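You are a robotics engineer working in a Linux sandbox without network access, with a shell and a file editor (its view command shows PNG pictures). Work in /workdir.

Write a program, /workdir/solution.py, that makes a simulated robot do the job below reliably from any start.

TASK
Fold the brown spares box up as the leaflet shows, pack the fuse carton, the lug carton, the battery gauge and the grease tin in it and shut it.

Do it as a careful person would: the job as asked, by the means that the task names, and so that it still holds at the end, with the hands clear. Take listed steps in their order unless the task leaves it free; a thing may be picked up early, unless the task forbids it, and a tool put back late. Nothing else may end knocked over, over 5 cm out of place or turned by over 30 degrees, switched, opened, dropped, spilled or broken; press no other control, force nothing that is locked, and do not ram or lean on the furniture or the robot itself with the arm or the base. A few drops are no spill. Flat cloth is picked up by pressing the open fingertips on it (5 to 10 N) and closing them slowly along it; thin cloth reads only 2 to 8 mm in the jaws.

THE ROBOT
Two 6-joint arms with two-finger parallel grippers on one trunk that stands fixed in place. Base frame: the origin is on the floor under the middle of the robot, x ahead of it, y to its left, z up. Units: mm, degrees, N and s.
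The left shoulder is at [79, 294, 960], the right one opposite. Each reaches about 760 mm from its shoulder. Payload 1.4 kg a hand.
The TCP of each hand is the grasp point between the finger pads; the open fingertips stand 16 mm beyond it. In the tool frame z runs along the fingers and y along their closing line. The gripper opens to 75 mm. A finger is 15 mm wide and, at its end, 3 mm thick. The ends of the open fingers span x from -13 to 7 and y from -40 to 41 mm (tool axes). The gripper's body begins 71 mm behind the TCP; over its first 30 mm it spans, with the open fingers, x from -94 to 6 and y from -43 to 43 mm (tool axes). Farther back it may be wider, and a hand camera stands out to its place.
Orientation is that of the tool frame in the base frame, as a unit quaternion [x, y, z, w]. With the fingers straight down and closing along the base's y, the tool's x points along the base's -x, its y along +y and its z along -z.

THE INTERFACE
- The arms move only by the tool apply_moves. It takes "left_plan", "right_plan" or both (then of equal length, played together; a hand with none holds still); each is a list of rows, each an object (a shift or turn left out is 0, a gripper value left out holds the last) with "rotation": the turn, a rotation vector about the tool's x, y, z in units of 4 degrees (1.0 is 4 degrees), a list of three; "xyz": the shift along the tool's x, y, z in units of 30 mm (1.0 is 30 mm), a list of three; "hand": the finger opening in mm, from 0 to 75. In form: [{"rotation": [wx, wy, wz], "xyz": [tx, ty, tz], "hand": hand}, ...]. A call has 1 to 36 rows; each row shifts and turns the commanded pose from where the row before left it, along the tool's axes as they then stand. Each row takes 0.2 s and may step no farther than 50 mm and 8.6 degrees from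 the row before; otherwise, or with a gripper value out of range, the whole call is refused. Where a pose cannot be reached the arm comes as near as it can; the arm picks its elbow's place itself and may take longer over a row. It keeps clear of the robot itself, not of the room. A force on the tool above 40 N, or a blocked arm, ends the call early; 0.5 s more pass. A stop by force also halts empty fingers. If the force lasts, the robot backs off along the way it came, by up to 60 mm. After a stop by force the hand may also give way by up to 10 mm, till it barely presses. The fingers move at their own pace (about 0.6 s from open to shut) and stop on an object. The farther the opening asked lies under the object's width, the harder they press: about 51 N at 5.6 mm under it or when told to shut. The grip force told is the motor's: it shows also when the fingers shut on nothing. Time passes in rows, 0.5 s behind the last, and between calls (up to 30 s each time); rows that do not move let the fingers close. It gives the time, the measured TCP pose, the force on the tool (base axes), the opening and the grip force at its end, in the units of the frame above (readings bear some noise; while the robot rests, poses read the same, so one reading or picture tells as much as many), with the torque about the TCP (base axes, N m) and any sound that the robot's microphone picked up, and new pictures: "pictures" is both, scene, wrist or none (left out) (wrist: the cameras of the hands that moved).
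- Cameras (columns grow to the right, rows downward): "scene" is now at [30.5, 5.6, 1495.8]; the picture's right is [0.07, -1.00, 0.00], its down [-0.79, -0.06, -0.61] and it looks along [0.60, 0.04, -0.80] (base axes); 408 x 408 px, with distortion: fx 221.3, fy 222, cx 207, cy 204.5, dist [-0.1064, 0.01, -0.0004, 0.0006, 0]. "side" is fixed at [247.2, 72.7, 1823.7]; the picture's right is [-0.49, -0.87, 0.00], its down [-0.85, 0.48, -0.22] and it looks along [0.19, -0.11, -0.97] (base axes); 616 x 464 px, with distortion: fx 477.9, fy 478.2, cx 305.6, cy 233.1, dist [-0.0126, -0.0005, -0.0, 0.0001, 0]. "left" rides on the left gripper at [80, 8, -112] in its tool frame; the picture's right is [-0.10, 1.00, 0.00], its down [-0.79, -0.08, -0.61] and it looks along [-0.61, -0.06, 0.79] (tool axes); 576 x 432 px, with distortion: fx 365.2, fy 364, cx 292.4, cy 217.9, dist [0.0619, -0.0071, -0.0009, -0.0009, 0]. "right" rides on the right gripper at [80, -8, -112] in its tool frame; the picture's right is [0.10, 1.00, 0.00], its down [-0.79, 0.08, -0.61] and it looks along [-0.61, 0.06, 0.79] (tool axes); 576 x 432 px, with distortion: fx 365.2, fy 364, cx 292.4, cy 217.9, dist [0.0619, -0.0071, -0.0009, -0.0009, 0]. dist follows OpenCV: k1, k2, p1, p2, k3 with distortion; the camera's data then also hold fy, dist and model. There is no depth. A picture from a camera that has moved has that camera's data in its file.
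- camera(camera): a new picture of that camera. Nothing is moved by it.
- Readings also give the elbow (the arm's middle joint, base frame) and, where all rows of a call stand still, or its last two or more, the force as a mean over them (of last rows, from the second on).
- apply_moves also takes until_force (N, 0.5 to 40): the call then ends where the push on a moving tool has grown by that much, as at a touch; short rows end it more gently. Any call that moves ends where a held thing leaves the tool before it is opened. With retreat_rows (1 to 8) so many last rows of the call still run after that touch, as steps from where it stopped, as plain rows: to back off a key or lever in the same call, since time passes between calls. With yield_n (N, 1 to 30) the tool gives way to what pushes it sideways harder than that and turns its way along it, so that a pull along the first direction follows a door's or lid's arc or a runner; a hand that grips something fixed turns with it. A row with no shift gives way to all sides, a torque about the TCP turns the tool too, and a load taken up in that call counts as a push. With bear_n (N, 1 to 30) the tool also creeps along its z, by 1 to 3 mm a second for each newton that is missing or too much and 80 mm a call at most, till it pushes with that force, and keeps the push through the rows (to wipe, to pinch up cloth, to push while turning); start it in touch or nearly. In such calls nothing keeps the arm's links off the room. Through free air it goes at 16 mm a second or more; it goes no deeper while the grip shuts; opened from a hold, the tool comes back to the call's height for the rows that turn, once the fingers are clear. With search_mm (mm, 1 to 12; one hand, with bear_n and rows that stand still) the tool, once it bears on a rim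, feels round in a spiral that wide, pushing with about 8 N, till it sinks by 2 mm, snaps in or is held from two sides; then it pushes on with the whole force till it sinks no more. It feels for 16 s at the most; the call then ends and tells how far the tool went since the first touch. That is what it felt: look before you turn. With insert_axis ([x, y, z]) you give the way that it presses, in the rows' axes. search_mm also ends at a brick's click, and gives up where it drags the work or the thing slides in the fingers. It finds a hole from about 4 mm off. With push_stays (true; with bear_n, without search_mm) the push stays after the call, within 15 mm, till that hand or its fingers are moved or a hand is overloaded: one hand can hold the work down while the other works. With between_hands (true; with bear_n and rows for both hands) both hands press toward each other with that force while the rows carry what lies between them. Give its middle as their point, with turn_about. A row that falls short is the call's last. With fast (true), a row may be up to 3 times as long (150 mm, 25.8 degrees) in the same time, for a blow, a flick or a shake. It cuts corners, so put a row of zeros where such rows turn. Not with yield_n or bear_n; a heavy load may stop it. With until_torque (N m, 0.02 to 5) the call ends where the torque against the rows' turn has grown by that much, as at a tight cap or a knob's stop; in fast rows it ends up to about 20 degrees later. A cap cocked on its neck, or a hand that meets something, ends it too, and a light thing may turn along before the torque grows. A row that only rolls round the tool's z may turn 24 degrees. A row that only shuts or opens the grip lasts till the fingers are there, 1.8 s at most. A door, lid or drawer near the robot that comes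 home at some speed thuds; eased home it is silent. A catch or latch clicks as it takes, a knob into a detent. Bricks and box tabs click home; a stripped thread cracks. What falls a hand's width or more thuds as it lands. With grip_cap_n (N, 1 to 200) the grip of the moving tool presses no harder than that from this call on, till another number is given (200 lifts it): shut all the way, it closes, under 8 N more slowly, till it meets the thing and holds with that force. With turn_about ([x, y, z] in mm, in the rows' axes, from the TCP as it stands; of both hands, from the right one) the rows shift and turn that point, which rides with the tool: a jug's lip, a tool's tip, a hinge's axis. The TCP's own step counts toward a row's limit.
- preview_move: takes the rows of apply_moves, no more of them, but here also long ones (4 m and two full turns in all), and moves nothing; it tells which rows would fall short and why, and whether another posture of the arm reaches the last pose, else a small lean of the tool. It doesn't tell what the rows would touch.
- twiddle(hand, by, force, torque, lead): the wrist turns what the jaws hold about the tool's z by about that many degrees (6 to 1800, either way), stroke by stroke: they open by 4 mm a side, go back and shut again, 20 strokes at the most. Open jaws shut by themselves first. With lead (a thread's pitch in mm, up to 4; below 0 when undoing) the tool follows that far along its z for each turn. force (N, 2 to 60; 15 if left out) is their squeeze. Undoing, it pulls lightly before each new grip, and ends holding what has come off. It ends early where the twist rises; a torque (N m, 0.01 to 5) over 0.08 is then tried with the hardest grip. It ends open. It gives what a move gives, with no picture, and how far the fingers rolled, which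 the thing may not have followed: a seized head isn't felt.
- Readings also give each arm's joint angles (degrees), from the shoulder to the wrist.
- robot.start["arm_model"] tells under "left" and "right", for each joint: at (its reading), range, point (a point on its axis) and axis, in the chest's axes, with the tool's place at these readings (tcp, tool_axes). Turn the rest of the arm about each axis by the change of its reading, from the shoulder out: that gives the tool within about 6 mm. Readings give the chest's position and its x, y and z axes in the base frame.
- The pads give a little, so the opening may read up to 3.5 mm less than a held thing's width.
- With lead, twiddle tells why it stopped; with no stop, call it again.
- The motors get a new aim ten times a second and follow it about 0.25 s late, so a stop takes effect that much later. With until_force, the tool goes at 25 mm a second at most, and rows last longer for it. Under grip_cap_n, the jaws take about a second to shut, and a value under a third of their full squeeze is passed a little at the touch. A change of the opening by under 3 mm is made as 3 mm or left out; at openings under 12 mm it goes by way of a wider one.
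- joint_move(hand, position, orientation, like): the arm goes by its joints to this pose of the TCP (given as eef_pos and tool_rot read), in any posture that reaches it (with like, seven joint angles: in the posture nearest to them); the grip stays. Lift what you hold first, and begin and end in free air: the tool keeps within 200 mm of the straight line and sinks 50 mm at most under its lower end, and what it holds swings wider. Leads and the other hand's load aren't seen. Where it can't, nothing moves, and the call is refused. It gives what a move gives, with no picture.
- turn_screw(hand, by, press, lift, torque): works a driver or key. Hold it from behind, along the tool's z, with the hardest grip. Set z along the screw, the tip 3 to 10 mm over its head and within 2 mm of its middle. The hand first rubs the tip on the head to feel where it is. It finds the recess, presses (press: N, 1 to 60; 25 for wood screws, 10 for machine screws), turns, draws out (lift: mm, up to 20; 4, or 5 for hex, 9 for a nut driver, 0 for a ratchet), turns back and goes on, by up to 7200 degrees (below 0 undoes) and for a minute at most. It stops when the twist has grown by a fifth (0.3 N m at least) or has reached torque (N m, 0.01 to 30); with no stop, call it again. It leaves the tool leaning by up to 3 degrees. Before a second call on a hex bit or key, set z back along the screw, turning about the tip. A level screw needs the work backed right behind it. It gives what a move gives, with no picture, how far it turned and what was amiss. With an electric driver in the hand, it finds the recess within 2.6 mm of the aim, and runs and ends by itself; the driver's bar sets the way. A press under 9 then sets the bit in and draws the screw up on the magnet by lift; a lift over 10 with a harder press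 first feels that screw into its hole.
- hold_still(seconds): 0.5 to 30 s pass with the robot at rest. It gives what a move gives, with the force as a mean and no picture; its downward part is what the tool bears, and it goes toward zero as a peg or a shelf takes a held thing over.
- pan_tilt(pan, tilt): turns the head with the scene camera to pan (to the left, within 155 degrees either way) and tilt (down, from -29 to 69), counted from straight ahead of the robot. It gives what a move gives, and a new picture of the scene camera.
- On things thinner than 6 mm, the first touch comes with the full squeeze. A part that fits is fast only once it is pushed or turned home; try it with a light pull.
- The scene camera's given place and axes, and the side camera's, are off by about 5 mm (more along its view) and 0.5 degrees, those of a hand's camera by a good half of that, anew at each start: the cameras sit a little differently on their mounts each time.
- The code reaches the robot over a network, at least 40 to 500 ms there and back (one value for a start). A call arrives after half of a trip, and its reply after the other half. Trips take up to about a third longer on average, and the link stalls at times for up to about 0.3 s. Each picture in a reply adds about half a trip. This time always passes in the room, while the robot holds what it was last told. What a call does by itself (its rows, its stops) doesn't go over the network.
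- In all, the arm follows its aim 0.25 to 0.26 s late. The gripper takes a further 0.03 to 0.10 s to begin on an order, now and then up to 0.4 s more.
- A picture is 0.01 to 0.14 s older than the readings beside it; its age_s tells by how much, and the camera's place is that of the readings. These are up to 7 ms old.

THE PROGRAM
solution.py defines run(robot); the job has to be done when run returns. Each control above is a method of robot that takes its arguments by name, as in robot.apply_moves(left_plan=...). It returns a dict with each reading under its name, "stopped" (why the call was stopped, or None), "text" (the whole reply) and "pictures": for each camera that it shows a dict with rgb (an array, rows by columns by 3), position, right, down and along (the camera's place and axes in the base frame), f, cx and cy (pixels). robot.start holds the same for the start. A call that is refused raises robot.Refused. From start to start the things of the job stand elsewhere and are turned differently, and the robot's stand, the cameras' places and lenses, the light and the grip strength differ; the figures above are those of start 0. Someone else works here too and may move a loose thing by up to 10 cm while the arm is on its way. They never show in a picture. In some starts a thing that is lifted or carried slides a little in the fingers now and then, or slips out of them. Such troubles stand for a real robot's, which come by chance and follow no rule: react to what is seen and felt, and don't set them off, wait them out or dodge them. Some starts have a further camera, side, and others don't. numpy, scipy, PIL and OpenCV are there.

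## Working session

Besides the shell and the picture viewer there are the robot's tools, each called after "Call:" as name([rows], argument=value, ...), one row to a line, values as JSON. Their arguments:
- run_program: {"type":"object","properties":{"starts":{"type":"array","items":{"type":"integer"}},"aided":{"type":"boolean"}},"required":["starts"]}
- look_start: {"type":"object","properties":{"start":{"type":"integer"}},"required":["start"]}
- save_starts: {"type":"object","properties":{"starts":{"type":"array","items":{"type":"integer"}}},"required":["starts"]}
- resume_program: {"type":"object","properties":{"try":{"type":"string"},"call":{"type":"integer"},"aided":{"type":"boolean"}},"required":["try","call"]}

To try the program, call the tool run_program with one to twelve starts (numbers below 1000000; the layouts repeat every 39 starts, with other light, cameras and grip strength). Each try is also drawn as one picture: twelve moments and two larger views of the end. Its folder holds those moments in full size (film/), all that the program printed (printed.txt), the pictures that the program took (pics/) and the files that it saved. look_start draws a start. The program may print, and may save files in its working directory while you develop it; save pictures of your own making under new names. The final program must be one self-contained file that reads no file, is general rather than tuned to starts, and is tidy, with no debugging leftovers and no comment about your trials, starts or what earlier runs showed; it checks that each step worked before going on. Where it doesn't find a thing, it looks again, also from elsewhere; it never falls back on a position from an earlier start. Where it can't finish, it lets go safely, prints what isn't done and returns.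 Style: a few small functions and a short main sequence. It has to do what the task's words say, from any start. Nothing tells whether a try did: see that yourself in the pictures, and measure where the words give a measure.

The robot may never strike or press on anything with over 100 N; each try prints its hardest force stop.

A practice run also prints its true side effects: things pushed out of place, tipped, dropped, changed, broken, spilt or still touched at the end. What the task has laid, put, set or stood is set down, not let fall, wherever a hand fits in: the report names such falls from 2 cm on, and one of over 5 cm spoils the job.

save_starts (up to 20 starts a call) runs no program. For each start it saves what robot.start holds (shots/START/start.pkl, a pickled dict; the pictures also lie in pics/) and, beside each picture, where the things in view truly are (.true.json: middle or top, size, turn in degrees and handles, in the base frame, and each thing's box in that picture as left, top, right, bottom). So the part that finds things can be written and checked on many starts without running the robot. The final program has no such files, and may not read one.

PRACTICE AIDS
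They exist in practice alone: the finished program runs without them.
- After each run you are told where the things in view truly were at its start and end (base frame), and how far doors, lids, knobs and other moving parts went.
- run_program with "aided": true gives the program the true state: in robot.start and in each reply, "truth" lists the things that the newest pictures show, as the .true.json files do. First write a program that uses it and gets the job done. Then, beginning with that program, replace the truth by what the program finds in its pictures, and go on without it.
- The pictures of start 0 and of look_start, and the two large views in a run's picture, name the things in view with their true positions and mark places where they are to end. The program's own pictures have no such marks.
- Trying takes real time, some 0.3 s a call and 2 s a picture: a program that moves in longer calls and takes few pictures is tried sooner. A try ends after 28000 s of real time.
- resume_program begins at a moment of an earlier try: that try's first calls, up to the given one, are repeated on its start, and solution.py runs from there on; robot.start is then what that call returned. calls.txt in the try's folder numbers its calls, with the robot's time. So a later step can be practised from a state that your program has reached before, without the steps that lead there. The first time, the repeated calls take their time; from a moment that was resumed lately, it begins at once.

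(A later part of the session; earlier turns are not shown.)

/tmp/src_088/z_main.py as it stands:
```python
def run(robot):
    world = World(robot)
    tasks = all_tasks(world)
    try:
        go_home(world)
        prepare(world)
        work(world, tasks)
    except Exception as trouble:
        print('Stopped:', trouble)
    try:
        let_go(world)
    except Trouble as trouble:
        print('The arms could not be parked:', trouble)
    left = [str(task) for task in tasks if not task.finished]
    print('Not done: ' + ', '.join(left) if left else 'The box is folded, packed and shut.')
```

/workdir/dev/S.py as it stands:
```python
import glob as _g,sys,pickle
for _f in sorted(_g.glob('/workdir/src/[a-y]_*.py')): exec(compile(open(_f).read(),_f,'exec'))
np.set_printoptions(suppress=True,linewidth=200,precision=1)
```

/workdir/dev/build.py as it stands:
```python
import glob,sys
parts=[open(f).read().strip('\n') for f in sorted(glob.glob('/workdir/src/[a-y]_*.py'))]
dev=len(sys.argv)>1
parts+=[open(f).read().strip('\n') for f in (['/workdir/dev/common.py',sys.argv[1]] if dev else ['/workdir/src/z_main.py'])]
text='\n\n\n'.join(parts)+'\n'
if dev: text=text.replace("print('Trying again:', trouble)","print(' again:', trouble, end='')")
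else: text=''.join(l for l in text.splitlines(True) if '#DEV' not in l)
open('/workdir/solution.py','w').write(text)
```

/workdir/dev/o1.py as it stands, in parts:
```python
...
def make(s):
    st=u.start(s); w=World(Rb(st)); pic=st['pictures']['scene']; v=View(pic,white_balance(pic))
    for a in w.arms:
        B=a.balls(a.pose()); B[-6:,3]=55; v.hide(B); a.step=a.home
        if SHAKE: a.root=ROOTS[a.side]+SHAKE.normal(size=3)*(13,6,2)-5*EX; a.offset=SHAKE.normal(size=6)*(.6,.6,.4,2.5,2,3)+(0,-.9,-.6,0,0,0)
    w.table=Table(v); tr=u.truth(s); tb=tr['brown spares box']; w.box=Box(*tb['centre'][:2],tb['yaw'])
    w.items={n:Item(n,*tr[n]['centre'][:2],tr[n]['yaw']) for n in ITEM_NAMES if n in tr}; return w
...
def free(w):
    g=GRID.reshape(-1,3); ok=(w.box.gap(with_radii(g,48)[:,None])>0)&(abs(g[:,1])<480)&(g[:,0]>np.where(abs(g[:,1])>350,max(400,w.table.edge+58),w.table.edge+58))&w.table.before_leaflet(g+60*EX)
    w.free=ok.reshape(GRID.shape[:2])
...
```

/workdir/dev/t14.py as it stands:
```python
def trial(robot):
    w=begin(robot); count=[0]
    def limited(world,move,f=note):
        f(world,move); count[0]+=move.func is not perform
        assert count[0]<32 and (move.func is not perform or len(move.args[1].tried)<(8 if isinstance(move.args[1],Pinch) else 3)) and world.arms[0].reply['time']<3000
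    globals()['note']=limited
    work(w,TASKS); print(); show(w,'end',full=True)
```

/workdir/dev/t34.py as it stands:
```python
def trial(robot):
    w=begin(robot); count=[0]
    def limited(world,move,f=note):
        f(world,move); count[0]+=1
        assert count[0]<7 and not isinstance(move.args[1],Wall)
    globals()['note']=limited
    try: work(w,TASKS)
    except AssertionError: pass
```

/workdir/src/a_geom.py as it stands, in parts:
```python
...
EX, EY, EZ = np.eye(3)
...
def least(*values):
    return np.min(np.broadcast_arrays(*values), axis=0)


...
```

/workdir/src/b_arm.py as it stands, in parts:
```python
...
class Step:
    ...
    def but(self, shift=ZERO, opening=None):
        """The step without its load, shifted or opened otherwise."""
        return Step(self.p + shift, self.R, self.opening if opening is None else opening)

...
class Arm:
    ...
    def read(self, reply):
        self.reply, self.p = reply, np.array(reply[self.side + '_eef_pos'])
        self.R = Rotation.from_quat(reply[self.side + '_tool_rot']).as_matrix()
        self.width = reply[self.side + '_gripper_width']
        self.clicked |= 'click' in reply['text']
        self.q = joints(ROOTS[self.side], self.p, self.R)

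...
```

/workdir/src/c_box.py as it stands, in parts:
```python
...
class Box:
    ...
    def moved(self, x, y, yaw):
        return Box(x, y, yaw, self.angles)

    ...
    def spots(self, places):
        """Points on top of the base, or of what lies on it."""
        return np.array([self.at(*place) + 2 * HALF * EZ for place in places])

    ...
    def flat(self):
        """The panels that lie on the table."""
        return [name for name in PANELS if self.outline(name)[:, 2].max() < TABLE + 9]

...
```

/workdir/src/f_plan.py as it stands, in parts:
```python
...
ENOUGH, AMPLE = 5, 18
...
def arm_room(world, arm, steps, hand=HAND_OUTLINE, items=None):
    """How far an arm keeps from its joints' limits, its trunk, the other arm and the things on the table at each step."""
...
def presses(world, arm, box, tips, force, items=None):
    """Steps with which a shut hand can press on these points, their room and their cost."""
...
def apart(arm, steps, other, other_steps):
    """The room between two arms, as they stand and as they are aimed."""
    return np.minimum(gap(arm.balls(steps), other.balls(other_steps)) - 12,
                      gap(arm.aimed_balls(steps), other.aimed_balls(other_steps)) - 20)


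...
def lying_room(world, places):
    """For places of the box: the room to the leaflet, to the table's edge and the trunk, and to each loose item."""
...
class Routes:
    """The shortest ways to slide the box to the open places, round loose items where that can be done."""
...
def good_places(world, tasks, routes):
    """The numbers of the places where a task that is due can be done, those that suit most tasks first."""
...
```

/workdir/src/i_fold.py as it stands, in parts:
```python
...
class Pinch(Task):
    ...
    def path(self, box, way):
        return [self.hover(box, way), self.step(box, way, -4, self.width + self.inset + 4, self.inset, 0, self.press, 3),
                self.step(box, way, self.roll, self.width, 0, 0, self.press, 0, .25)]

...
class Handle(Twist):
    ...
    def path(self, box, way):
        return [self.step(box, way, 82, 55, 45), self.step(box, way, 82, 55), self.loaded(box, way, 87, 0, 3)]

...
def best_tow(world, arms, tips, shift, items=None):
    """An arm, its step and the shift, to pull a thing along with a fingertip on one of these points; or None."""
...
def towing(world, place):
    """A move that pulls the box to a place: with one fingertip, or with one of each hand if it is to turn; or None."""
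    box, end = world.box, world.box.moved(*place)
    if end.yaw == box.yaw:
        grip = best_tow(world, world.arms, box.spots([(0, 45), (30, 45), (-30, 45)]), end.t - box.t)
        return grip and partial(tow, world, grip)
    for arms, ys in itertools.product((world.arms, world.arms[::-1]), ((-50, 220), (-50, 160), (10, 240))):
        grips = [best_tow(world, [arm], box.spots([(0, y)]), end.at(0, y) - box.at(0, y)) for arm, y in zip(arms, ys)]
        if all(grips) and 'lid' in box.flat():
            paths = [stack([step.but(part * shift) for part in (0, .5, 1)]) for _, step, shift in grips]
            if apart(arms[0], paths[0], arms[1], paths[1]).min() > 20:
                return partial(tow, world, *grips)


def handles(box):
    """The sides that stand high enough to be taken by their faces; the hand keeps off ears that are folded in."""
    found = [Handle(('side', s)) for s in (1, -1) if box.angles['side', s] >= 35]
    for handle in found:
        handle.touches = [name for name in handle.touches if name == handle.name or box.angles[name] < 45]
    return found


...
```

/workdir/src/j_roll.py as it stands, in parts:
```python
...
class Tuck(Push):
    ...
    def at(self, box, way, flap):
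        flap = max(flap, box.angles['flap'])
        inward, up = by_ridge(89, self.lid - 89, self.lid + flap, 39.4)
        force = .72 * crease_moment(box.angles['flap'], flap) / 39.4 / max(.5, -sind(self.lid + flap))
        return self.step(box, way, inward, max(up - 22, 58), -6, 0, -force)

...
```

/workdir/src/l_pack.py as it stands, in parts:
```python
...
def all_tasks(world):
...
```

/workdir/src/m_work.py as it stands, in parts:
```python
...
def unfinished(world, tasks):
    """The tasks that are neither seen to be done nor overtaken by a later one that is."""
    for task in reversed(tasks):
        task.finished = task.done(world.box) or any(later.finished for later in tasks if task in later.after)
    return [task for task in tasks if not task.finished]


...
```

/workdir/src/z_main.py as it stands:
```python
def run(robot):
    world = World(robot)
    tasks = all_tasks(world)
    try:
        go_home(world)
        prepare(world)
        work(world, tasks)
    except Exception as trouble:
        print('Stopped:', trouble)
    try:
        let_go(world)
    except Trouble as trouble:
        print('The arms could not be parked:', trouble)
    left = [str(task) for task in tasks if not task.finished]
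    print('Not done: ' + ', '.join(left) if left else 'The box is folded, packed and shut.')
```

```bash
cd /workdir/dev; cat > d56.py <<'EOF'
import sys; s=int(sys.argv[1]); sys.argv=['x']
exec(open('o1.py').read().split("if __name__")[0])
globals()['SHAKE']=np.random.default_rng(s); w=make(s%39); tasks=all_tasks(w); P=unfinished(w,tasks); free(w)
r=Routes(w); box=w.box; print(box.place)
for k in itertools.islice(good_places(w,P,r),4):
    end=box.moved(*r.places[k]); print(r.places[k], np.minimum(*lying_room(w,np.linspace(box.place,end.place,6))[:2]).round())
    for arms in (w.arms,w.arms[::-1]):
        for arm,ys in zip(arms,((-110,-50,10),(100,160,220,260))):
            for y in ys:
                steps,room,cost=presses(w,arm,box,box.spots([(0,y)]),7); sh=end.at(0,y)-box.at(0,y)
                r2=least(room, *(arm_room(w, arm, steps.but(sh + up * EZ)) for up in (0, 60))) if len(room) else [-99]
                print(arm.side[0],y,'%.0f/%.0f'%(room.max(initial=-99),max(r2)),end='; ')
        print()
    print(towing(w,r.places[k]) is not None)
EOF
OMP_NUM_THREADS=1 python3 d56.py 56;  OMP_NUM_THREADS=1 python3 d56.py 33
```

```text
(521.0, 92.0, -166.0)
[ 437.7  130.8 -136. ] [31. 35. 41. 44. 29. 13.]
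l -110 30/30; l -50 30/30; l 10 30/30; r 100 29/28; r 160 30/30; r 220 30/28; r 260 30/27; 
r -110 18/18; r -50 21/21; r 10 25/25; l 100 27/27; l 160 22/22; l 220 16/16; l 260 12/12; 
False
[ 437.7  250.8 -136. ] [31. 41. 53. 46. 29. 13.]
l -110 30/30; l -50 30/30; l 10 30/30; r 100 29/23; r 160 30/24; r 220 30/26; r 260 30/26; 
r -110 18/14; r -50 21/20; r 10 25/22; l 100 27/27; l 160 22/22; l 220 16/16; l 260 12/12; 
False
[ 437.7 -309.2 -136. ] [31. 31. 41. 46. 29. 13.]
l -110 30/30; l -50 30/28; l 10 30/-17; r 100 29/22; r 160 30/29; r 220 30/30; r 260 30/30; 
r -110 18/18; r -50 21/21; r 10 25/-7; l 100 27/-60; l 160 22/-78; l 220 16/-78; l 260 12/-90; 
False
[ 437.7  130.8 -136. ] [31. 35. 41. 44. 29. 13.]
l -110 30/30; l -50 30/30; l 10 30/30; r 100 29/28; r 160 30/30; r 220 30/28; r 260 30/27; 
r -110 18/18; r -50 21/21; r 10 25/25; l 100 27/27; l 160 22/22; l 220 16/16; l 260 12/12; 
False
(465.0, -25.0, -174.0)
[ 393.7   50.8 -159. ] [58. 70. 55. 41. 27. 13.]
l -110 30/30; l -50 30/30; l 10 30/30; r 100 30/30; r 160 30/30; r 220 30/30; r 260 30/30; 
r -110 30/29; r -50 30/30; r 10 30/30; l 100 27/27; l 160 21/21; l 220 14/14; l 260 -99/-99; 
False
[ 393.7  170.8 -159. ] [58. 66. 55. 41. 27. 13.]
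l -110 30/-30; l -50 30/30; l 10 30/30; r 100 30/30; r 160 30/30; r 220 30/30; r 260 30/30; 
r -110 30/-18; r -50 30/30; r 10 30/30; l 100 27/27; l 160 21/21; l 220 14/14; l 260 -99/-99; 
False
[ 413.7 -109.2 -204. ] [58. 65. 63. 51. 36. 20.]
l -110 30/30; l -50 30/30; l 10 30/30; r 100 30/30; r 160 30/30; r 220 30/30; r 260 30/30; 
r -110 30/30; r -50 30/30; r 10 30/30; l 100 27/27; l 160 21/20; l 220 14/6; l 260 -99/-99; 
False
[ 393.7 -309.2 -144. ] [58. 70. 55. 41. 27. 13.]
l -110 30/30; l -50 30/29; l 10 30/22; r 100 30/30; r 160 30/-28; r 220 30/30; r 260 30/30; 
r -110 30/29; r -50 30/30; r 10 30/30; l 100 27/-48; l 160 21/-78; l 220 14/-78; l 260 -99/-99; 
False
```

```bash
cd /workdir; cat > /tmp/e5.py <<'EOF'
import sys,re; sys.path.insert(0,'/workdir/dev'); from ed import *
cut('i_fold.py',"        if all(grips) and 'lid' in box.flat():","def handles(",'''        if all(grips) and 'lid' in box.flat():
            (_, a, a_shift), (_, b, b_shift) = grips
            if all(apart(arms[0], a.but(part * a_shift), arms[1], b.but(part * b_shift)) > 20 for part in (0, .5, 1)):
                return partial(tow, world, *grips)


''')
EOF
python3 /tmp/e5.py; cd dev; cat >> d56.py <<'EOF'
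    end=box.moved(*r.places[k])
    for arms, ys in itertools.product((w.arms, w.arms[::-1]), ((-50, 220), (-50, 160), (10, 240))):
        grips = [best_tow(w, [arm], box.spots([(0, y)]), end.at(0, y) - box.at(0, y)) for arm, y in zip(arms, ys)]
        if all(grips): print([round(apart(arms[0], grips[0][1].but(p*grips[0][2]), arms[1], grips[1][1].but(p*grips[1][2]))) for p in (0,1)],end='')
    print()
EOF
OMP_NUM_THREADS=1 python3 d56.py 56 | grep -v ';';  OMP_NUM_THREADS=1 python3 d56.py 33 | grep -v ';'
```

```text
(521.0, 92.0, -166.0)
[ 437.7  130.8 -136. ] [31. 35. 41. 44. 29. 13.]
True
[102, 63][1, -2][48, 13][-79, -19][-61, 0][-67, -19]
[ 437.7  250.8 -136. ] [31. 41. 53. 46. 29. 13.]
True
[145, 101][87, 56][93, 49][-63, -25][-44, 0][-54, -19]
[ 437.7 -309.2 -136. ] [31. 31. 41. 46. 29. 13.]
True
[133, 116][100, 73]
[ 437.7  130.8 -136. ] [31. 35. 41. 44. 29. 13.]
True
[102, 63][1, -2][48, 13][-79, -19][-61, 0][-67, -19]
(465.0, -25.0, -174.0)
[ 393.7   50.8 -159. ] [58. 70. 55. 41. 27. 13.]
True
[58, 72][20, 12][37, 75][-21, -72][-29, -62][-22, -37]
[ 393.7  170.8 -159. ] [58. 66. 55. 41. 27. 13.]
True
[31, 26][-3, -31][35, 50][-49, -67][-56, -70][-46, -66]
[ 413.7 -109.2 -204. ] [58. 65. 63. 51. 36. 20.]
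True
[70, 41][23, -10][73, 7][-11, 59][-50, 11]
[ 393.7 -309.2 -144. ] [58. 70. 55. 41. 27. 13.]
True
[194, 155][122, 129]
```

```bash
cd /workdir/dev; (N=6 OMP_NUM_THREADS=1 timeout 550 python3 o1.py 17 74 16 4 > /tmp/a.txt &  N=6 OMP_NUM_THREADS=1 timeout 550 python3 o1.py 56 33 35 22 > /tmp/b.txt; wait); cat /tmp/a.txt /tmp/b.txt; cd ..; python3 dev/build.py dev/t34.py
```

```text
17 e370 12s nd2 TTPW.PWLOOP
74 e362 13s nd2 (fus 544,448)(lug 448,448)TTTPWLOOP
16 e290 18s nd2 (fus 480,448)TTPW.PLOOP
4 e314 14s nd2 (lug 480,384)(bat 416,-448)TTPW.LOOP
56 e370 12s nd2 TTPW.PWLOOP
33 e326 12s nd2 (fus 416,448)TTPW(gre 576,-352).LOOP
35 e362 17s nd2 (fus 544,448)TTPW(lug 448,448).LOOP
22 e274 25s nd2 (fus 416,448)(bat 512,448)TTPW.LOOP
```

Call:
run_program(starts=[35,17,33,16], aided=true)

```text
start 35: the program ran to its end; ended at 346 s after 153 calls; force stops 1, the hardest at 40 N; side effects: none; picture: runs/091_start35/film.png
truly, at the start (base frame, mm): brown spares box middle [506.0, 91.0, 741.0], turned -174.0 degrees; fuse carton middle [510.0, 393.0, 749.0], turned 126.0 degrees; brown spares box inside top [507.0, 89.0, 743.0], turned -174.0 degrees; lug carton middle [418.0, 312.0, 750.0], turned -87.0 degrees; battery gauge middle [521.0, -421.0, 750.0], turned 92.0 degrees; grease tin middle [720.0, -405.0, 749.0], turned -179.0 degrees; brown spares box right front ear middle [377.0, 181.0, 741.0], turned to -0.0 degrees (shut 90.0, open 0.0); brown spares box inner wall middle [491.0, 245.0, 741.0], turned to 0.0 degrees (shut 90.0, open 0.0); brown spares box lid flap middle [535.0, -195.0, 741.0], turned to 0.0 degrees (shut 90.0, open 0.0); brown spares box wall top middle [494.0, 218.0, 741.0], turned to -0.0 degrees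 (shut 90.0, open 0.0)
truly, at the end (base frame, mm): brown spares box middle [442.0, 150.0, 741.0], turned -155.0 degrees; fuse carton middle [552.0, 507.0, 749.0], turned 90.0 degrees; brown spares box inside top [442.0, 148.0, 743.0], turned -155.0 degrees; lug carton middle [551.0, 414.0, 750.0], turned -89.0 degrees; battery gauge middle [521.0, -421.0, 750.0], turned 92.0 degrees; grease tin middle [720.0, -405.0, 749.0], turned -179.0 degrees; brown spares box inner wall middle [377.0, 291.0, 742.0], turned to 0.0 degrees (shut 90.0, open 0.0); brown spares box wall top middle [388.0, 266.0, 742.0], turned to 0.0 degrees (shut 90.0, open 0.0); brown spares box front wall middle [399.0, 241.0, 742.0], turned to 0.4 degrees (shut 90.0, open 0.0); brown spares box left front ear middle [508.0, 293.0, 742.0], turned to 0.1 degrees (shut 90.0, open 0.0); brown spares box right front ear middle [289.0, 192.0, 742.0], turned to 0.0 degrees (shut 90.0, open 0.0); brown spares box left side middle [551.0, 200.0, 742.0], turned to 0.0 degrees (shut 90.0, open 0.0); brown spares box right side middle [332.0, 99.0, 742.0], turned to 0.2 degrees (shut 90.0, open 0.0); brown spares box right lid wing middle [425.0, -77.0, 742.0], turned to 0.3 degrees (shut 90.0, open 0.0)
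truly, parts that move: brown spares box right front ear turns from 90 (shut) to 0 (open) degrees: -0 at the start, -0 to 0.1 on the way, 0 at the end; brown spares box inner wall turns from 90 (shut) to 0 (open) degrees: 0 at the start, 0 to 0 on the way, 0 at the end; brown spares box lid flap turns from 90 (shut) to 0 (open) degrees: 0 at the start, 0 to 0.2 on the way, 0.2 at the end; brown spares box wall top turns from 90 (shut) to 0 (open) degrees: -0 at the start, -0 to -0 on the way, 0 at the end; brown spares box front wall turns from 90 (shut) to 0 (open) degrees: -0 at the start, -0 to 0.5 on the way, 0.4 at the end; brown spares box right lid wing turns from 90 (shut) to 0 (open) degrees: 0 at the start, 0 to 0.3 on the way, 0.3 at the end; brown spares box right side turns from 90 (shut) to 0 (open) degrees: 0 at the start, 0 to 0.2 on the way, 0.2 at the end; brown spares box left front ear turns from 90 (shut) to 0 (open) degrees: -0 at the start, -0 to 0.1 on the way, 0.1 at the end

start 17: the program ran to its end; ended at 304 s after 120 calls; force stops 0; side effects: none; picture: runs/091_start17/film.png
truly, at the start (base frame, mm): brown spares box middle [521.0, 92.0, 741.0], turned -166.0 degrees; fuse carton middle [490.0, 477.0, 749.0], turned 95.0 degrees; brown spares box inside top [522.0, 90.0, 743.0], turned -166.0 degrees; lug carton middle [646.0, 430.0, 750.0], turned 131.0 degrees; battery gauge middle [472.0, -341.0, 750.0], turned 127.0 degrees; grease tin middle [564.0, -354.0, 749.0], turned 141.0 degrees; brown spares box right front ear middle [379.0, 162.0, 741.0], turned to -0.0 degrees (shut 90.0, open 0.0); brown spares box inner wall middle [484.0, 242.0, 741.0], turned to 0.0 degrees (shut 90.0, open 0.0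); brown spares box wall top middle [490.0, 216.0, 741.0], turned to -0.0 degrees (shut 90.0, open 0.0); brown spares box front wall middle [497.0, 189.0, 741.0], turned to -0.0 degrees (shut 90.0, open 0.0); brown spares box right side middle [404.0, 63.0, 741.0], turned to 0.0 degrees (shut 90.0, open 0.0); brown spares box right back ear middle [428.0, -35.0, 741.0], turned to 0.0 degrees (shut 90.0, open 0.0); brown spares box left front ear middle [613.0, 220.0, 741.0], turned to -0.0 degrees (shut 90.0, open 0.0); brown spares box back wall middle [545.0, -6.0, 741.0], turned to -0.0 degrees (shut 90.0, open 0.0); brown spares box left side middle [638.0, 121.0, 741.0], turned to 0.0 degrees (shut 90.0, open 0.0); brown spares box right lid wing middle [462.0, -128.0, 741.0], turned to 0.0 degrees (shut 90.0, open 0.0)
truly, at the end (base frame, mm): brown spares box middle [443.0, 124.0, 741.0], turned -148.0 degrees; fuse carton middle [490.0, 477.0, 749.0], turned 95.0 degrees; brown spares box inside top [444.0, 123.0, 743.0], turned -148.0 degrees; lug carton middle [646.0, 430.0, 750.0], turned 131.0 degrees; battery gauge middle [472.0, -341.0, 750.0], turned 127.0 degrees; grease tin middle [564.0, -354.0, 749.0], turned 141.0 degrees; brown spares box inner wall middle [360.0, 255.0, 742.0], turned to -0.0 degrees (shut 90.0, open 0.0); brown spares box wall top middle [375.0, 232.0, 742.0], turned to -0.0 degrees (shut 90.0, open 0.0); brown spares box left front ear middle [486.0, 273.0, 756.0], turned to 0.2 degrees (shut 90.0, open 0.0); brown spares box front wall middle [389.0, 209.0, 742.0], turned to 0.2 degrees (shut 90.0, open 0.0); brown spares box right front ear middle [286.0, 146.0, 742.0], turned to 0.0 degrees (shut 90.0, open 0.0); brown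 spares box left side middle [541.0, 186.0, 756.0], turned to 35.6 degrees (shut 90.0, open 0.0); brown spares box right lid wing middle [457.0, -103.0, 742.0], turned to 0.2 degrees (shut 90.0, open 0.0); brown spares box right side middle [341.0, 60.0, 742.0], turned to 0.2 degrees (shut 90.0, open 0.0)
truly, parts that move: brown spares box right front ear turns from 90 (shut) to 0 (open) degrees: -0 at the start, -0 to -0 on the way, 0 at the end; brown spares box inner wall turns from 90 (shut) to 0 (open) degrees: 0 at the start, 0 to 0 on the way, -0 at the end; brown spares box wall top turns from 90 (shut) to 0 (open) degrees: -0 at the start, -0 to -0 on the way, -0 at the end; brown spares box front wall turns from 90 (shut) to 0 (open) degrees: -0 at the start, -0 to 0.2 on the way, 0.2 at the end; brown spares box right side turns from 90 (shut) to 0 (open) degrees: 0 at the start, 0 to 0.2 on the way, 0.2 at the end; brown spares box right back ear turns from 90 (shut) to 0 (open) degrees: 0 at the start, 0 to 0.1 on the way, 0.1 at the end; brown spares box left front ear turns from 90 (shut) to 0 (open) degrees: -0 at the start, -0 to 0.3 on the way, 0.2 at the end; brown spares box back wall turns from 90 (shut) to 0 (open) degrees: -0 at the start, -0 to 0.1 on the way, 0 at the end

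start 33: the program ran to its end; ended at 345 s after 155 calls; force stops 0; side effects: none; picture: runs/091_start33/film.png
truly, at the start (base frame, mm): brown spares box middle [465.0, -25.0, 741.0], turned -174.0 degrees; fuse carton middle [378.0, 274.0, 749.0], turned -88.0 degrees; brown spares box inside top [465.0, -26.0, 743.0], turned -174.0 degrees; lug carton middle [563.0, 288.0, 750.0], turned 34.0 degrees; battery gauge middle [499.0, -423.0, 750.0], turned -146.0 degrees; grease tin middle [359.0, -382.0, 749.0], turned -58.0 degrees; brown spares box right front ear middle [335.0, 65.0, 741.0], turned to -0.0 degrees (shut 90.0, open 0.0); brown spares box right side middle [345.0, -36.0, 741.0], turned to 0.0 degrees (shut 90.0, open 0.0); brown spares box front wall middle [455.0, 76.0, 741.0], turned to -0.0 degrees (shut 90.0, open 0.0); brown spares box wall top middle [453.0, 103.0, 741.0], turned to -0.0 degrees (shut 90.0, open 0.0); brown spares box inner wall middle [450.0, 130.0, 741.0], turned to 0.0 degrees (shut 90.0, open 0.0); brown spares box right back ear middle [355.0, -136.0, 741.0], turned to 0.0 degrees (shut 90.0, open 0.0); brown spares box back wall middle [475.0, -125.0, 741.0], turned to -0.0 degrees (shut 90.0, open 0.0); brown spares box lid flap middle [493.0, -311.0, 741.0], turned to 0.0 degrees (shut 90.0, open 0.0); brown spares box right lid wing middle [375.0, -234.0, 741.0], turned to 0.0 degrees (shut 90.0, open 0.0); brown spares box left front ear middle [575.0, 89.0, 741.0], turned to -0.0 degrees (shut 90.0, open 0.0)
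truly, at the end (base frame, mm): brown spares box middle [396.0, 69.0, 741.0], turned -158.0 degrees; fuse carton middle [413.0, 515.0, 749.0], turned -180.0 degrees; brown spares box inside top [397.0, 67.0, 743.0], turned -158.0 degrees; lug carton middle [416.0, 416.0, 750.0], turned 0.0 degrees; battery gauge middle [499.0, -423.0, 750.0], turned -146.0 degrees; grease tin middle [359.0, -382.0, 749.0], turned -58.0 degrees; brown spares box inner wall middle [339.0, 213.0, 742.0], turned to -0.0 degrees (shut 90.0, open 0.0); brown spares box wall top middle [349.0, 188.0, 742.0], turned to -0.0 degrees (shut 90.0, open 0.0); brown spares box right lid wing middle [367.0, -157.0, 742.0], turned to 0.2 degrees (shut 90.0, open 0.0); brown spares box left front ear middle [471.0, 208.0, 742.0], turned to 0.6 degrees (shut 90.0, open 0.0); brown spares box front wall middle [359.0, 163.0, 742.0], turned to 0.2 degrees (shut 90.0, open 0.0); brown spares box lid flap middle [502.0, -198.0, 742.0], turned to 0.3 degrees (shut 90.0, open 0.0); brown spares box right front ear middle [246.0, 120.0, 742.0], turned to -0.0 degrees (shut 90.0, open 0.0); brown spares box lid middle [468.0, -114.0, 742.0], turned to -0.1 degrees (shut 90.0, open 0.0); brown spares box right back ear middle [321.0, -69.0, 742.0], turned to 0.3 degrees (shut 90.0, open 0.0); brown spares box left side middle [508.0, 113.0, 742.0], turned to 0.1 degrees (shut 90.0, open 0.0)
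truly, parts that move: brown spares box right front ear turns from 90 (shut) to 0 (open) degrees: -0 at the start, -0 to -0 on the way, -0 at the end; brown spares box right side turns from 90 (shut) to 0 (open) degrees: 0 at the start, 0 to 0.2 on the way, 0.2 at the end; brown spares box front wall turns from 90 (shut) to 0 (open) degrees: -0 at the start, -0 to 0.4 on the way, 0.2 at the end; brown spares box wall top turns from 90 (shut) to 0 (open) degrees: -0 at the start, -0 to -0 on the way, -0 at the end; brown spares box inner wall turns from 90 (shut) to 0 (open) degrees: 0 at the start, 0 to 0 on the way, -0 at the end; brown spares box right back ear turns from 90 (shut) to 0 (open) degrees: 0 at the start, 0 to 0.3 on the way, 0.3 at the end; brown spares box back wall turns from 90 (shut) to 0 (open) degrees: -0 at the start, -0.1 to 0.1 on the way, 0.1 at the end; brown spares box lid flap turns from 90 (shut) to 0 (open) degrees: 0 at the start, 0 to 0.3 on the way, 0.3 at the end

start 16: the program ran to its end; ended at 331 s after 146 calls; force stops 0; side effects: none; picture: runs/091_start16/film.png
truly, at the start (base frame, mm): brown spares box middle [501.0, 18.0, 741.0], turned -5.0 degrees; fuse carton middle [321.0, 224.0, 749.0], turned -119.0 degrees; brown spares box inside top [501.0, 20.0, 743.0], turned -5.0 degrees; lug carton middle [390.0, 381.0, 750.0], turned 123.0 degrees; battery gauge middle [484.0, -320.0, 750.0], turned -131.0 degrees; grease tin middle [372.0, -406.0, 749.0], turned -21.0 degrees; brown spares box left back ear middle [389.0, 128.0, 741.0], turned to 0.0 degrees (shut 90.0, open 0.0); brown spares box left front ear middle [372.0, -74.0, 741.0], turned to -0.0 degrees (shut 90.0, open 0.0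); brown spares box left side middle [381.0, 28.0, 741.0], turned to 0.0 degrees (shut 90.0, open 0.0); brown spares box left lid wing middle [407.0, 226.0, 741.0], turned to 0.0 degrees (shut 90.0, open 0.0); brown spares box inner wall middle [488.0, -136.0, 741.0], turned to 0.0 degrees (shut 90.0, open 0.0); brown spares box wall top middle [490.0, -109.0, 741.0], turned to -0.0 degrees (shut 90.0, open 0.0); brown spares box front wall middle [493.0, -82.0, 741.0], turned to -0.0 degrees (shut 90.0, open 0.0); brown spares box back wall middle [509.0, 119.0, 741.0], turned to -0.0 degrees (shut 90.0, open 0.0); brown spares box lid middle [517.0, 214.0, 741.0], turned to 0.0 degrees (shut 90.0, open 0.0); brown spares box lid flap middle [524.0, 305.0, 741.0], turned to 0.0 degrees (shut 90.0, open 0.0)
truly, at the end (base frame, mm): brown spares box middle [358.0, -20.0, 741.0], turned -9.0 degrees; fuse carton middle [343.0, 566.0, 749.0], turned 180.0 degrees; brown spares box inside top [358.0, -18.0, 743.0], turned -9.0 degrees; lug carton middle [390.0, 381.0, 750.0], turned 123.0 degrees; battery gauge middle [484.0, -320.0, 750.0], turned -131.0 degrees; grease tin middle [372.0, -406.0, 749.0], turned -21.0 degrees; brown spares box lid flap middle [405.0, 264.0, 741.0], turned to 0.0 degrees (shut 90.0, open 0.0); brown spares box left lid wing middle [282.0, 195.0, 742.0], turned to 0.0 degrees (shut 90.0, open 0.0); brown spares box lid middle [390.0, 174.0, 742.0], turned to -0.0 degrees (shut 90.0, open 0.0); brown spares box inner wall middle [333.0, -173.0, 742.0], turned to -0.0 degrees (shut 90.0, open 0.0); brown spares box wall top middle [337.0, -146.0, 742.0], turned to -0.0 degrees (shut 90.0, open 0.0); brown spares box right front ear middle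 [455.0, -139.0, 757.0], turned to 0.2 degrees (shut 90.0, open 0.0); brown spares box front wall middle [342.0, -119.0, 742.0], turned to 0.3 degrees (shut 90.0, open 0.0); brown spares box right lid wing middle [499.0, 159.0, 742.0], turned to 0.3 degrees (shut 90.0, open 0.0); brown spares box left back ear middle [256.0, 99.0, 742.0], turned to 0.2 degrees (shut 90.0, open 0.0); brown spares box back wall middle [375.0, 80.0, 742.0], turned to 0.0 degrees (shut 90.0, open 0.0)
truly, parts that move: brown spares box left back ear turns from 90 (shut) to 0 (open) degrees: 0 at the start, 0 to 0.2 on the way, 0.2 at the end; brown spares box left front ear turns from 90 (shut) to 0 (open) degrees: -0 at the start, -0.1 to -0 on the way, -0.1 at the end; brown spares box left side turns from 90 (shut) to 0 (open) degrees: 0 at the start, 0 to 0.2 on the way, 0.2 at the end; brown spares box left lid wing turns from 90 (shut) to 0 (open) degrees: 0 at the start, 0 to 0 on the way, 0 at the end; brown spares box inner wall turns from 90 (shut) to 0 (open) degrees: 0 at the start, 0 to 0 on the way, -0 at the end; brown spares box wall top turns from 90 (shut) to 0 (open) degrees: -0 at the start, -0 to -0 on the way, -0 at the end; brown spares box front wall turns from 90 (shut) to 0 (open) degrees: -0 at the start, -0 to 0.5 on the way, 0.3 at the end; brown spares box back wall turns from 90 (shut) to 0 (open) degrees: -0 at the start, -0 to 0.1 on the way, 0 at the end
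```

```bash
cd /workdir; for s in 35 17 33 16; do echo == $s; dev/q 091 $s 220; done
```

```text
== 35
 cal l 0.76 cal r 0.68 frame [-8 1.1 -0.5] edge 362.0 [506,91,-174]
63 t155 ASIDE fuse carton [448 480 0.] look_at [-1 3 -2.] 740.0 1.00 ~ again: the fuse carton is not in the fingers []
81 t194 ASIDE lug carton [544 416 90.] look_at [-2 1 -3.] 740.0 1.00 v-2 []
97 t226 TOW l [494 142.] [-93 29.] r [ 519 -126.] [38 78.] L0,0 L1,-1 [462,136,-155]
113 t264 ASIDE fuse carton [544 512 90.] look_at [-4 2 4.] 740.0 1.00 v-2 []
129 t302 TOW l [473 100.] [-26 17.] L0,-1 [442,151,-155]
139 t323 P left side l [-24 1] L-2,0 !!146 row 4 (left hand): 40 N AGAIN 
153 t345 P left side l [-24 1] 
== 17
 cal l 0.41 cal r 0.64 frame [-6.8 -7.1 -0.3] edge 374.0 [521,92,-166]
66 t173 TOW l [503 133.] [-96 -6.] r [ 567 -130.] [27 61.] L-3,0 L0,-1 [471,114,-147]
82 t220 TOW l [489 69.] [-35 13.] L-1,1 [442,125,-147]
92 t244 P left side l [-24 1] L-2,1 w44>42 d-2>-0 [ls=17]
106 t273 P left side l [-24 1] L-2,1 w44>34 d-0>-2 [ls=36]
120 t303 F left side l [-118 0 15 -1] 
== 33
 cal l 0.67 cal r 0.48 frame [ 1.3 -2.5 -0.6] edge 330.0 [465,-25,-174]
63 t144 ASIDE fuse carton [416 512 0.] look_at [-1 0 -4.] 740.0 0.83 v1 []
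79 t188 ASIDE lug carton [416 416 0.] look_at [-4 1 -4.] 740.0 0.93 v2 []
95 t219 TOW l [463 23.] [-82 115.] r [ 488 -246.] [-14 130.] L-1,1 L-1,0 [420,71,-167]
111 t256 TOW l [411 118.] [-37 -5.] r [ 471 -145.] [29 20.] L0,1 L1,0 [409,76,-159]
127 t291 P left side l [-24 1] L0,1 w40>4 d-3>-5 [403,73,-159]
141 t318 P left side l [-24 1] L0,0 w40>4 d-2>-5 [396,69,-158]
155 t345 P left side l [-24 1] 
== 16
 cal l 0.79 cal r 0.38 frame [11.7 10.8 0.7] edge 290.0 [501,18,-5]
64 t155 ASIDE fuse carton [352 576 0.] look_at [-0 0 -2.] 740.0 1.00 v0 []
80 t200 TOW l [518 73.] [-137 -57.] L2,1 [380,-31,-8]
90 t223 P right side r [24 -1] L4,2 w40>6 d-5>-5 [376,-28,-8]
104 t251 P right side r [24 -1] L3,2 w42>39 d-2>1 [372,-26,-9] {rs=15}
118 t278 P right side r [24 -1] L2,2 w43>33 d3>3 [365,-23,-9 rs=18] {rs=26}
132 t305 P right side r [24 -1] L1,2 w36>29 d-0>-0 [358,-20,-9 rs=30] {rs=35}
146 t330 F right side r [118 -30 0 1] 
```

```bash
cd /workdir
python3 dev/build.py dev/t14.py
```

```text
(no output)
```

Call:
run_program(starts=[57,58,60,61,62,63,64,65,66,67,72,74], aided=true)

```text
start 57: the program ran to its end; ended at 1724 s after 759 calls; force stops 0; side effects: none; picture: runs/092_start57/film.png
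truly, at the start (base frame, mm): brown spares box middle [472.0, 127.0, 741.0], turned -164.0 degrees; fuse carton middle [333.0, 399.0, 749.0], turned 114.0 degrees; brown spares box inside top [473.0, 125.0, 743.0], turned -164.0 degrees; lug carton middle [553.0, 341.0, 750.0], turned -3.0 degrees; battery gauge middle [589.0, -297.0, 750.0], turned -24.0 degrees; grease tin middle [395.0, -316.0, 749.0], turned 51.0 degrees; brown spares box right lid wing middle [422.0, -95.0, 741.0], turned to 0.0 degrees (shut 90.0, open 0.0); brown spares box right back ear middle [384.0, -3.0, 741.0], turned to 0.0 degrees (shut 90.0, open 0.0); brown spares box right front ear middle [328.0, 192.0, 741.0], turned to -0.0 degrees (shut 90.0, open 0.0); brown spares box right side middle [356.0, 94.0, 741.0], turned to 0.0 degrees (shut 90.0, open 0.0); brown spares box lid middle [527.0, -61.0, 741.0], turned to 0.0 degrees (shut 90.0, open 0.0); brown spares box back wall middle [500.0, 30.0, 741.0], turned to -0.0 degrees (shut 90.0, open 0.0); brown spares box front wall middle [444.0, 224.0, 741.0], turned to -0.0 degrees (shut 90.0, open 0.0); brown spares box wall top middle [437.0, 250.0, 741.0], turned to -0.0 degrees (shut 90.0, open 0.0); brown spares box inner wall middle [429.0, 276.0, 741.0], turned to 0.0 degrees (shut 90.0, open 0.0); brown spares box lid flap middle [552.0, -149.0, 741.0], turned to 0.0 degrees (shut 90.0, open 0.0)
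truly, at the end (base frame, mm): brown spares box middle [410.0, 2.0, 741.0], turned 8.0 degrees; brown spares box inside top [410.0, 4.0, 743.0], turned 8.0 degrees; brown spares box left front ear middle [353.0, -80.0, 766.0], turned to 89.6 degrees (shut 90.0, open 0.0); brown spares box wall top middle [420.0, -71.0, 790.0], turned to 81.9 degrees (shut 90.0, open 0.0); brown spares box front wall middle [420.0, -74.0, 766.0], turned to 89.5 degrees (shut 90.0, open 0.0); brown spares box back wall middle [400.0, 79.0, 766.0], turned to 87.5 degrees (shut 90.0, open 0.0); brown spares box inner wall middle [419.0, -67.0, 767.0], turned to 97.2 degrees (shut 90.0, open 0.0); brown spares box lid flap middle [419.0, -63.0, 763.0], turned to 84.6 degrees (shut 90.0, open 0.0)
truly, parts that move: brown spares box right lid wing turns from 90 (shut) to 0 (open) degrees: 0 at the start, 0 to 156.3 on the way, 89.8 at the end; brown spares box right back ear turns from 90 (shut) to 0 (open) degrees: 0 at the start, -47.9 to 154.3 on the way, 90 at the end; brown spares box right front ear turns from 90 (shut) to 0 (open) degrees: -0 at the start, -47.5 to 154.1 on the way, 89.6 at the end; brown spares box right side turns from 90 (shut) to 0 (open) degrees: 0 at the start, 0 to 153.6 on the way, 89.9 at the end; brown spares box lid turns from 90 (shut) to 0 (open) degrees: 0 at the start, -1.3 to 95.1 on the way, 95.1 at the end; brown spares box back wall turns from 90 (shut) to 0 (open) degrees: -0 at the start, -4 to 90.5 on the way, 87.5 at the end; brown spares box front wall turns from 90 (shut) to 0 (open) degrees: -0 at the start, -0.5 to 90.6 on the way, 89.5 at the end; brown spares box wall top turns from 90 (shut) to 0 (open) degrees: -0 at the start, -0.1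 to 98.3 on the way, 81.9 at the end

start 58: the program ran to its end; ended at 1758 s after 707 calls; force stops 0; side effects: none; picture: runs/092_start58/film.png
truly, at the start (base frame, mm): brown spares box middle [443.0, 35.0, 741.0], turned -172.0 degrees; fuse carton middle [422.0, 412.0, 749.0], turned 51.0 degrees; brown spares box inside top [443.0, 33.0, 743.0], turned -172.0 degrees; lug carton middle [288.0, 296.0, 750.0], turned 79.0 degrees; battery gauge middle [297.0, -311.0, 750.0], turned -1.0 degrees; grease tin middle [452.0, -392.0, 749.0], turned 41.0 degrees; brown spares box right back ear middle [337.0, -81.0, 741.0], turned to 0.0 degrees (shut 90.0, open 0.0); brown spares box right lid wing middle [361.0, -178.0, 741.0], turned to 0.0 degrees (shut 90.0, open 0.0); brown spares box right side middle [323.0, 18.0, 741.0], turned to 0.0 degrees (shut 90.0, open 0.0); brown spares box back wall middle [457.0, -65.0, 741.0], turned to -0.0 degrees (shut 90.0, open 0.0); brown spares box lid middle [470.0, -159.0, 741.0], turned to 0.0 degrees (shut 90.0, open 0.0); brown spares box right front ear middle [309.0, 119.0, 741.0], turned to -0.0 degrees (shut 90.0, open 0.0); brown spares box lid flap middle [483.0, -250.0, 741.0], turned to 0.0 degrees (shut 90.0, open 0.0); brown spares box front wall middle [428.0, 135.0, 741.0], turned to -0.0 degrees (shut 90.0, open 0.0); brown spares box wall top middle [425.0, 162.0, 741.0], turned to -0.0 degrees (shut 90.0, open 0.0); brown spares box inner wall middle [421.0, 188.0, 741.0], turned to 0.0 degrees (shut 90.0, open 0.0)
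truly, at the end (base frame, mm): brown spares box middle [300.0, -152.0, 741.0], turned -42.0 degrees; fuse carton middle [422.0, 412.0, 749.0], turned 51.0 degrees; brown spares box inside top [301.0, -151.0, 743.0], turned -42.0 degrees; lug carton middle [321.0, 571.0, 750.0], turned -1.0 degrees; battery gauge middle [344.0, -556.0, 750.0], turned 179.0 degrees; grease tin middle [452.0, -392.0, 749.0], turned 41.0 degrees; brown spares box wall top middle [250.0, -207.0, 790.0], turned to 82.4 degrees (shut 90.0, open 0.0); brown spares box right side middle [371.0, -218.0, 766.0], turned to 89.6 degrees (shut 90.0, open 0.0); brown spares box front wall middle [248.0, -209.0, 766.0], turned to 89.4 degrees (shut 90.0, open 0.0); brown spares box inner wall middle [253.0, -204.0, 767.0], turned to 96.6 degrees (shut 90.0, open 0.0); brown spares box right back ear middle [400.0, -146.0, 766.0], turned to 91.3 degrees (shut 90.0, open 0.0); brown spares box right lid wing middle [472.0, -100.0, 817.0], turned to 92.4 degrees (shut 90.0, open 0.0); brown spares box left side middle [228.0, -87.0, 766.0], turned to 88.8 degrees (shut 90.0, open 0.0); brown spares box left lid wing middle [336.0, 25.0, 817.0], turned to 87.8 degrees (shut 90.0, open 0.0); brown spares box lid flap middle [439.0, 0.0, 880.0], turned to 50.1 degrees (shut 90.0, open 0.0); brown spares box back wall middle [368.0, -78.0, 744.0], turned to 6.2 degrees (shut 90.0, open 0.0)
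truly, parts that move: brown spares box right back ear turns from 90 (shut) to 0 (open) degrees: 0 at the start, -57 to 153 on the way, 91.3 at the end; brown spares box right lid wing turns from 90 (shut) to 0 (open) degrees: 0 at the start, 0 to 156.7 on the way, 92.4 at the end; brown spares box right side turns from 90 (shut) to 0 (open) degrees: 0 at the start, 0 to 154.3 on the way, 89.6 at the end; brown spares box back wall turns from 90 (shut) to 0 (open) degrees: -0 at the start, -1.8 to 21 on the way, 6.2 at the end; brown spares box lid turns from 90 (shut) to 0 (open) degrees: 0 at the start, -0.3 to 90 on the way, 46.7 at the end; brown spares box right front ear turns from 90 (shut) to 0 (open) degrees: -0 at the start, -57.1 to 153.7 on the way, 89.6 at the end; brown spares box lid flap turns from 90 (shut) to 0 (open) degrees: 0 at the start, 0 to 94.6 on the way, 50.1 at the end; brown spares box front wall turns from 90 (shut) to 0 (open) degrees: -0 at the start, -0.4 to 90.6 on the way, 89.4 at the end

start 60: the program ran to its end; ended at 1879 s after 750 calls; force stops 0; side effects: none; picture: runs/092_start60/film.png
truly, at the start (base frame, mm): brown spares box middle [438.0, 224.0, 741.0], turned 164.0 degrees; fuse carton middle [368.0, 482.0, 749.0], turned -144.0 degrees; brown spares box inside top [438.0, 222.0, 743.0], turned 164.0 degrees; lug carton middle [485.0, 449.0, 750.0], turned -74.0 degrees; battery gauge middle [356.0, -191.0, 750.0], turned 11.0 degrees; grease tin middle [273.0, -133.0, 749.0], turned 112.0 degrees; brown spares box right lid wing middle [277.0, 63.0, 741.0], turned to 0.0 degrees (shut 90.0, open 0.0); brown spares box right side middle [322.0, 257.0, 741.0], turned to 0.0 degrees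 (shut 90.0, open 0.0); brown spares box right front ear middle [351.0, 356.0, 741.0], turned to -0.0 degrees (shut 90.0, open 0.0); brown spares box lid flap middle [358.0, -52.0, 741.0], turned to 0.0 degrees (shut 90.0, open 0.0); brown spares box lid middle [384.0, 35.0, 741.0], turned to 0.0 degrees (shut 90.0, open 0.0); brown spares box front wall middle [466.0, 321.0, 741.0], turned to -0.0 degrees (shut 90.0, open 0.0); brown spares box right back ear middle [295.0, 161.0, 741.0], turned to 0.0 degrees (shut 90.0, open 0.0); brown spares box wall top middle [474.0, 347.0, 741.0], turned to -0.0 degrees (shut 90.0, open 0.0); brown spares box inner wall middle [482.0, 373.0, 741.0], turned to 0.0 degrees (shut 90.0, open 0.0); brown spares box back wall middle [410.0, 127.0, 741.0], turned to -0.0 degrees (shut 90.0, open 0.0)
truly, at the end (base frame, mm): brown spares box middle [397.0, 178.0, 742.0], turned -161.0 degrees; fuse carton middle [291.0, 612.0, 749.0], turned -119.0 degrees; brown spares box inside top [398.0, 177.0, 743.0], turned -161.0 degrees; lug carton middle [419.0, 610.0, 750.0], turned 1.0 degrees; battery gauge middle [356.0, -191.0, 750.0], turned 11.0 degrees; grease tin middle [273.0, -133.0, 749.0], turned 112.0 degrees; brown spares box wall top middle [373.0, 248.0, 790.0], turned to 81.4 degrees (shut 90.0, open 0.0); brown spares box front wall middle [372.0, 251.0, 766.0], turned to 89.5 degrees (shut 90.0, open 0.0); brown spares box inner wall middle [375.0, 244.0, 767.0], turned to 97.7 degrees (shut 90.0, open 0.0); brown spares box left side middle [488.0, 209.0, 766.0], turned to 90.6 degrees (shut 90.0, open 0.0); brown spares box right side middle [305.0, 147.0, 766.0], turned to 88.7 degrees (shut 90.0, open 0.0); brown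 spares box left back ear middle [486.0, 133.0, 765.0], turned to 92.5 degrees (shut 90.0, open 0.0); brown spares box lid flap middle [467.0, -24.0, 871.0], turned to 46.1 degrees (shut 90.0, open 0.0); brown spares box right back ear middle [353.0, 65.0, 766.0], turned to 43.1 degrees (shut 90.0, open 0.0); brown spares box back wall middle [430.0, 83.0, 741.0], turned to -0.0 degrees (shut 90.0, open 0.0); brown spares box left lid wing middle [535.0, 58.0, 811.0], turned to 92.1 degrees (shut 90.0, open 0.0)
truly, parts that move: brown spares box right lid wing turns from 90 (shut) to 0 (open) degrees: 0 at the start, 0 to 156.2 on the way, 78.3 at the end; brown spares box right side turns from 90 (shut) to 0 (open) degrees: 0 at the start, 0 to 154 on the way, 88.7 at the end; brown spares box right front ear turns from 90 (shut) to 0 (open) degrees: -0 at the start, -50 to 155.2 on the way, 89.9 at the end; brown spares box lid flap turns from 90 (shut) to 0 (open) degrees: 0 at the start, 0 to 86.6 on the way, 46.1 at the end; brown spares box lid turns from 90 (shut) to 0 (open) degrees: 0 at the start, -0.7 to 99.4 on the way, 50.1 at the end; brown spares box front wall turns from 90 (shut) to 0 (open) degrees: -0 at the start, -0.2 to 90.6 on the way, 89.5 at the end; brown spares box right back ear turns from 90 (shut) to 0 (open) degrees: 0 at the start, -50.4 to 153.4 on the way, 43.1 at the end; brown spares box wall top turns from 90 (shut) to 0 (open) degrees: -0 at the start, -0 to 98.1 on the way, 81.4 at the end

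start 61: the program ran to its end; ended at 855 s after 315 calls; force stops 0; side effects: none; picture: runs/092_start61/film.png
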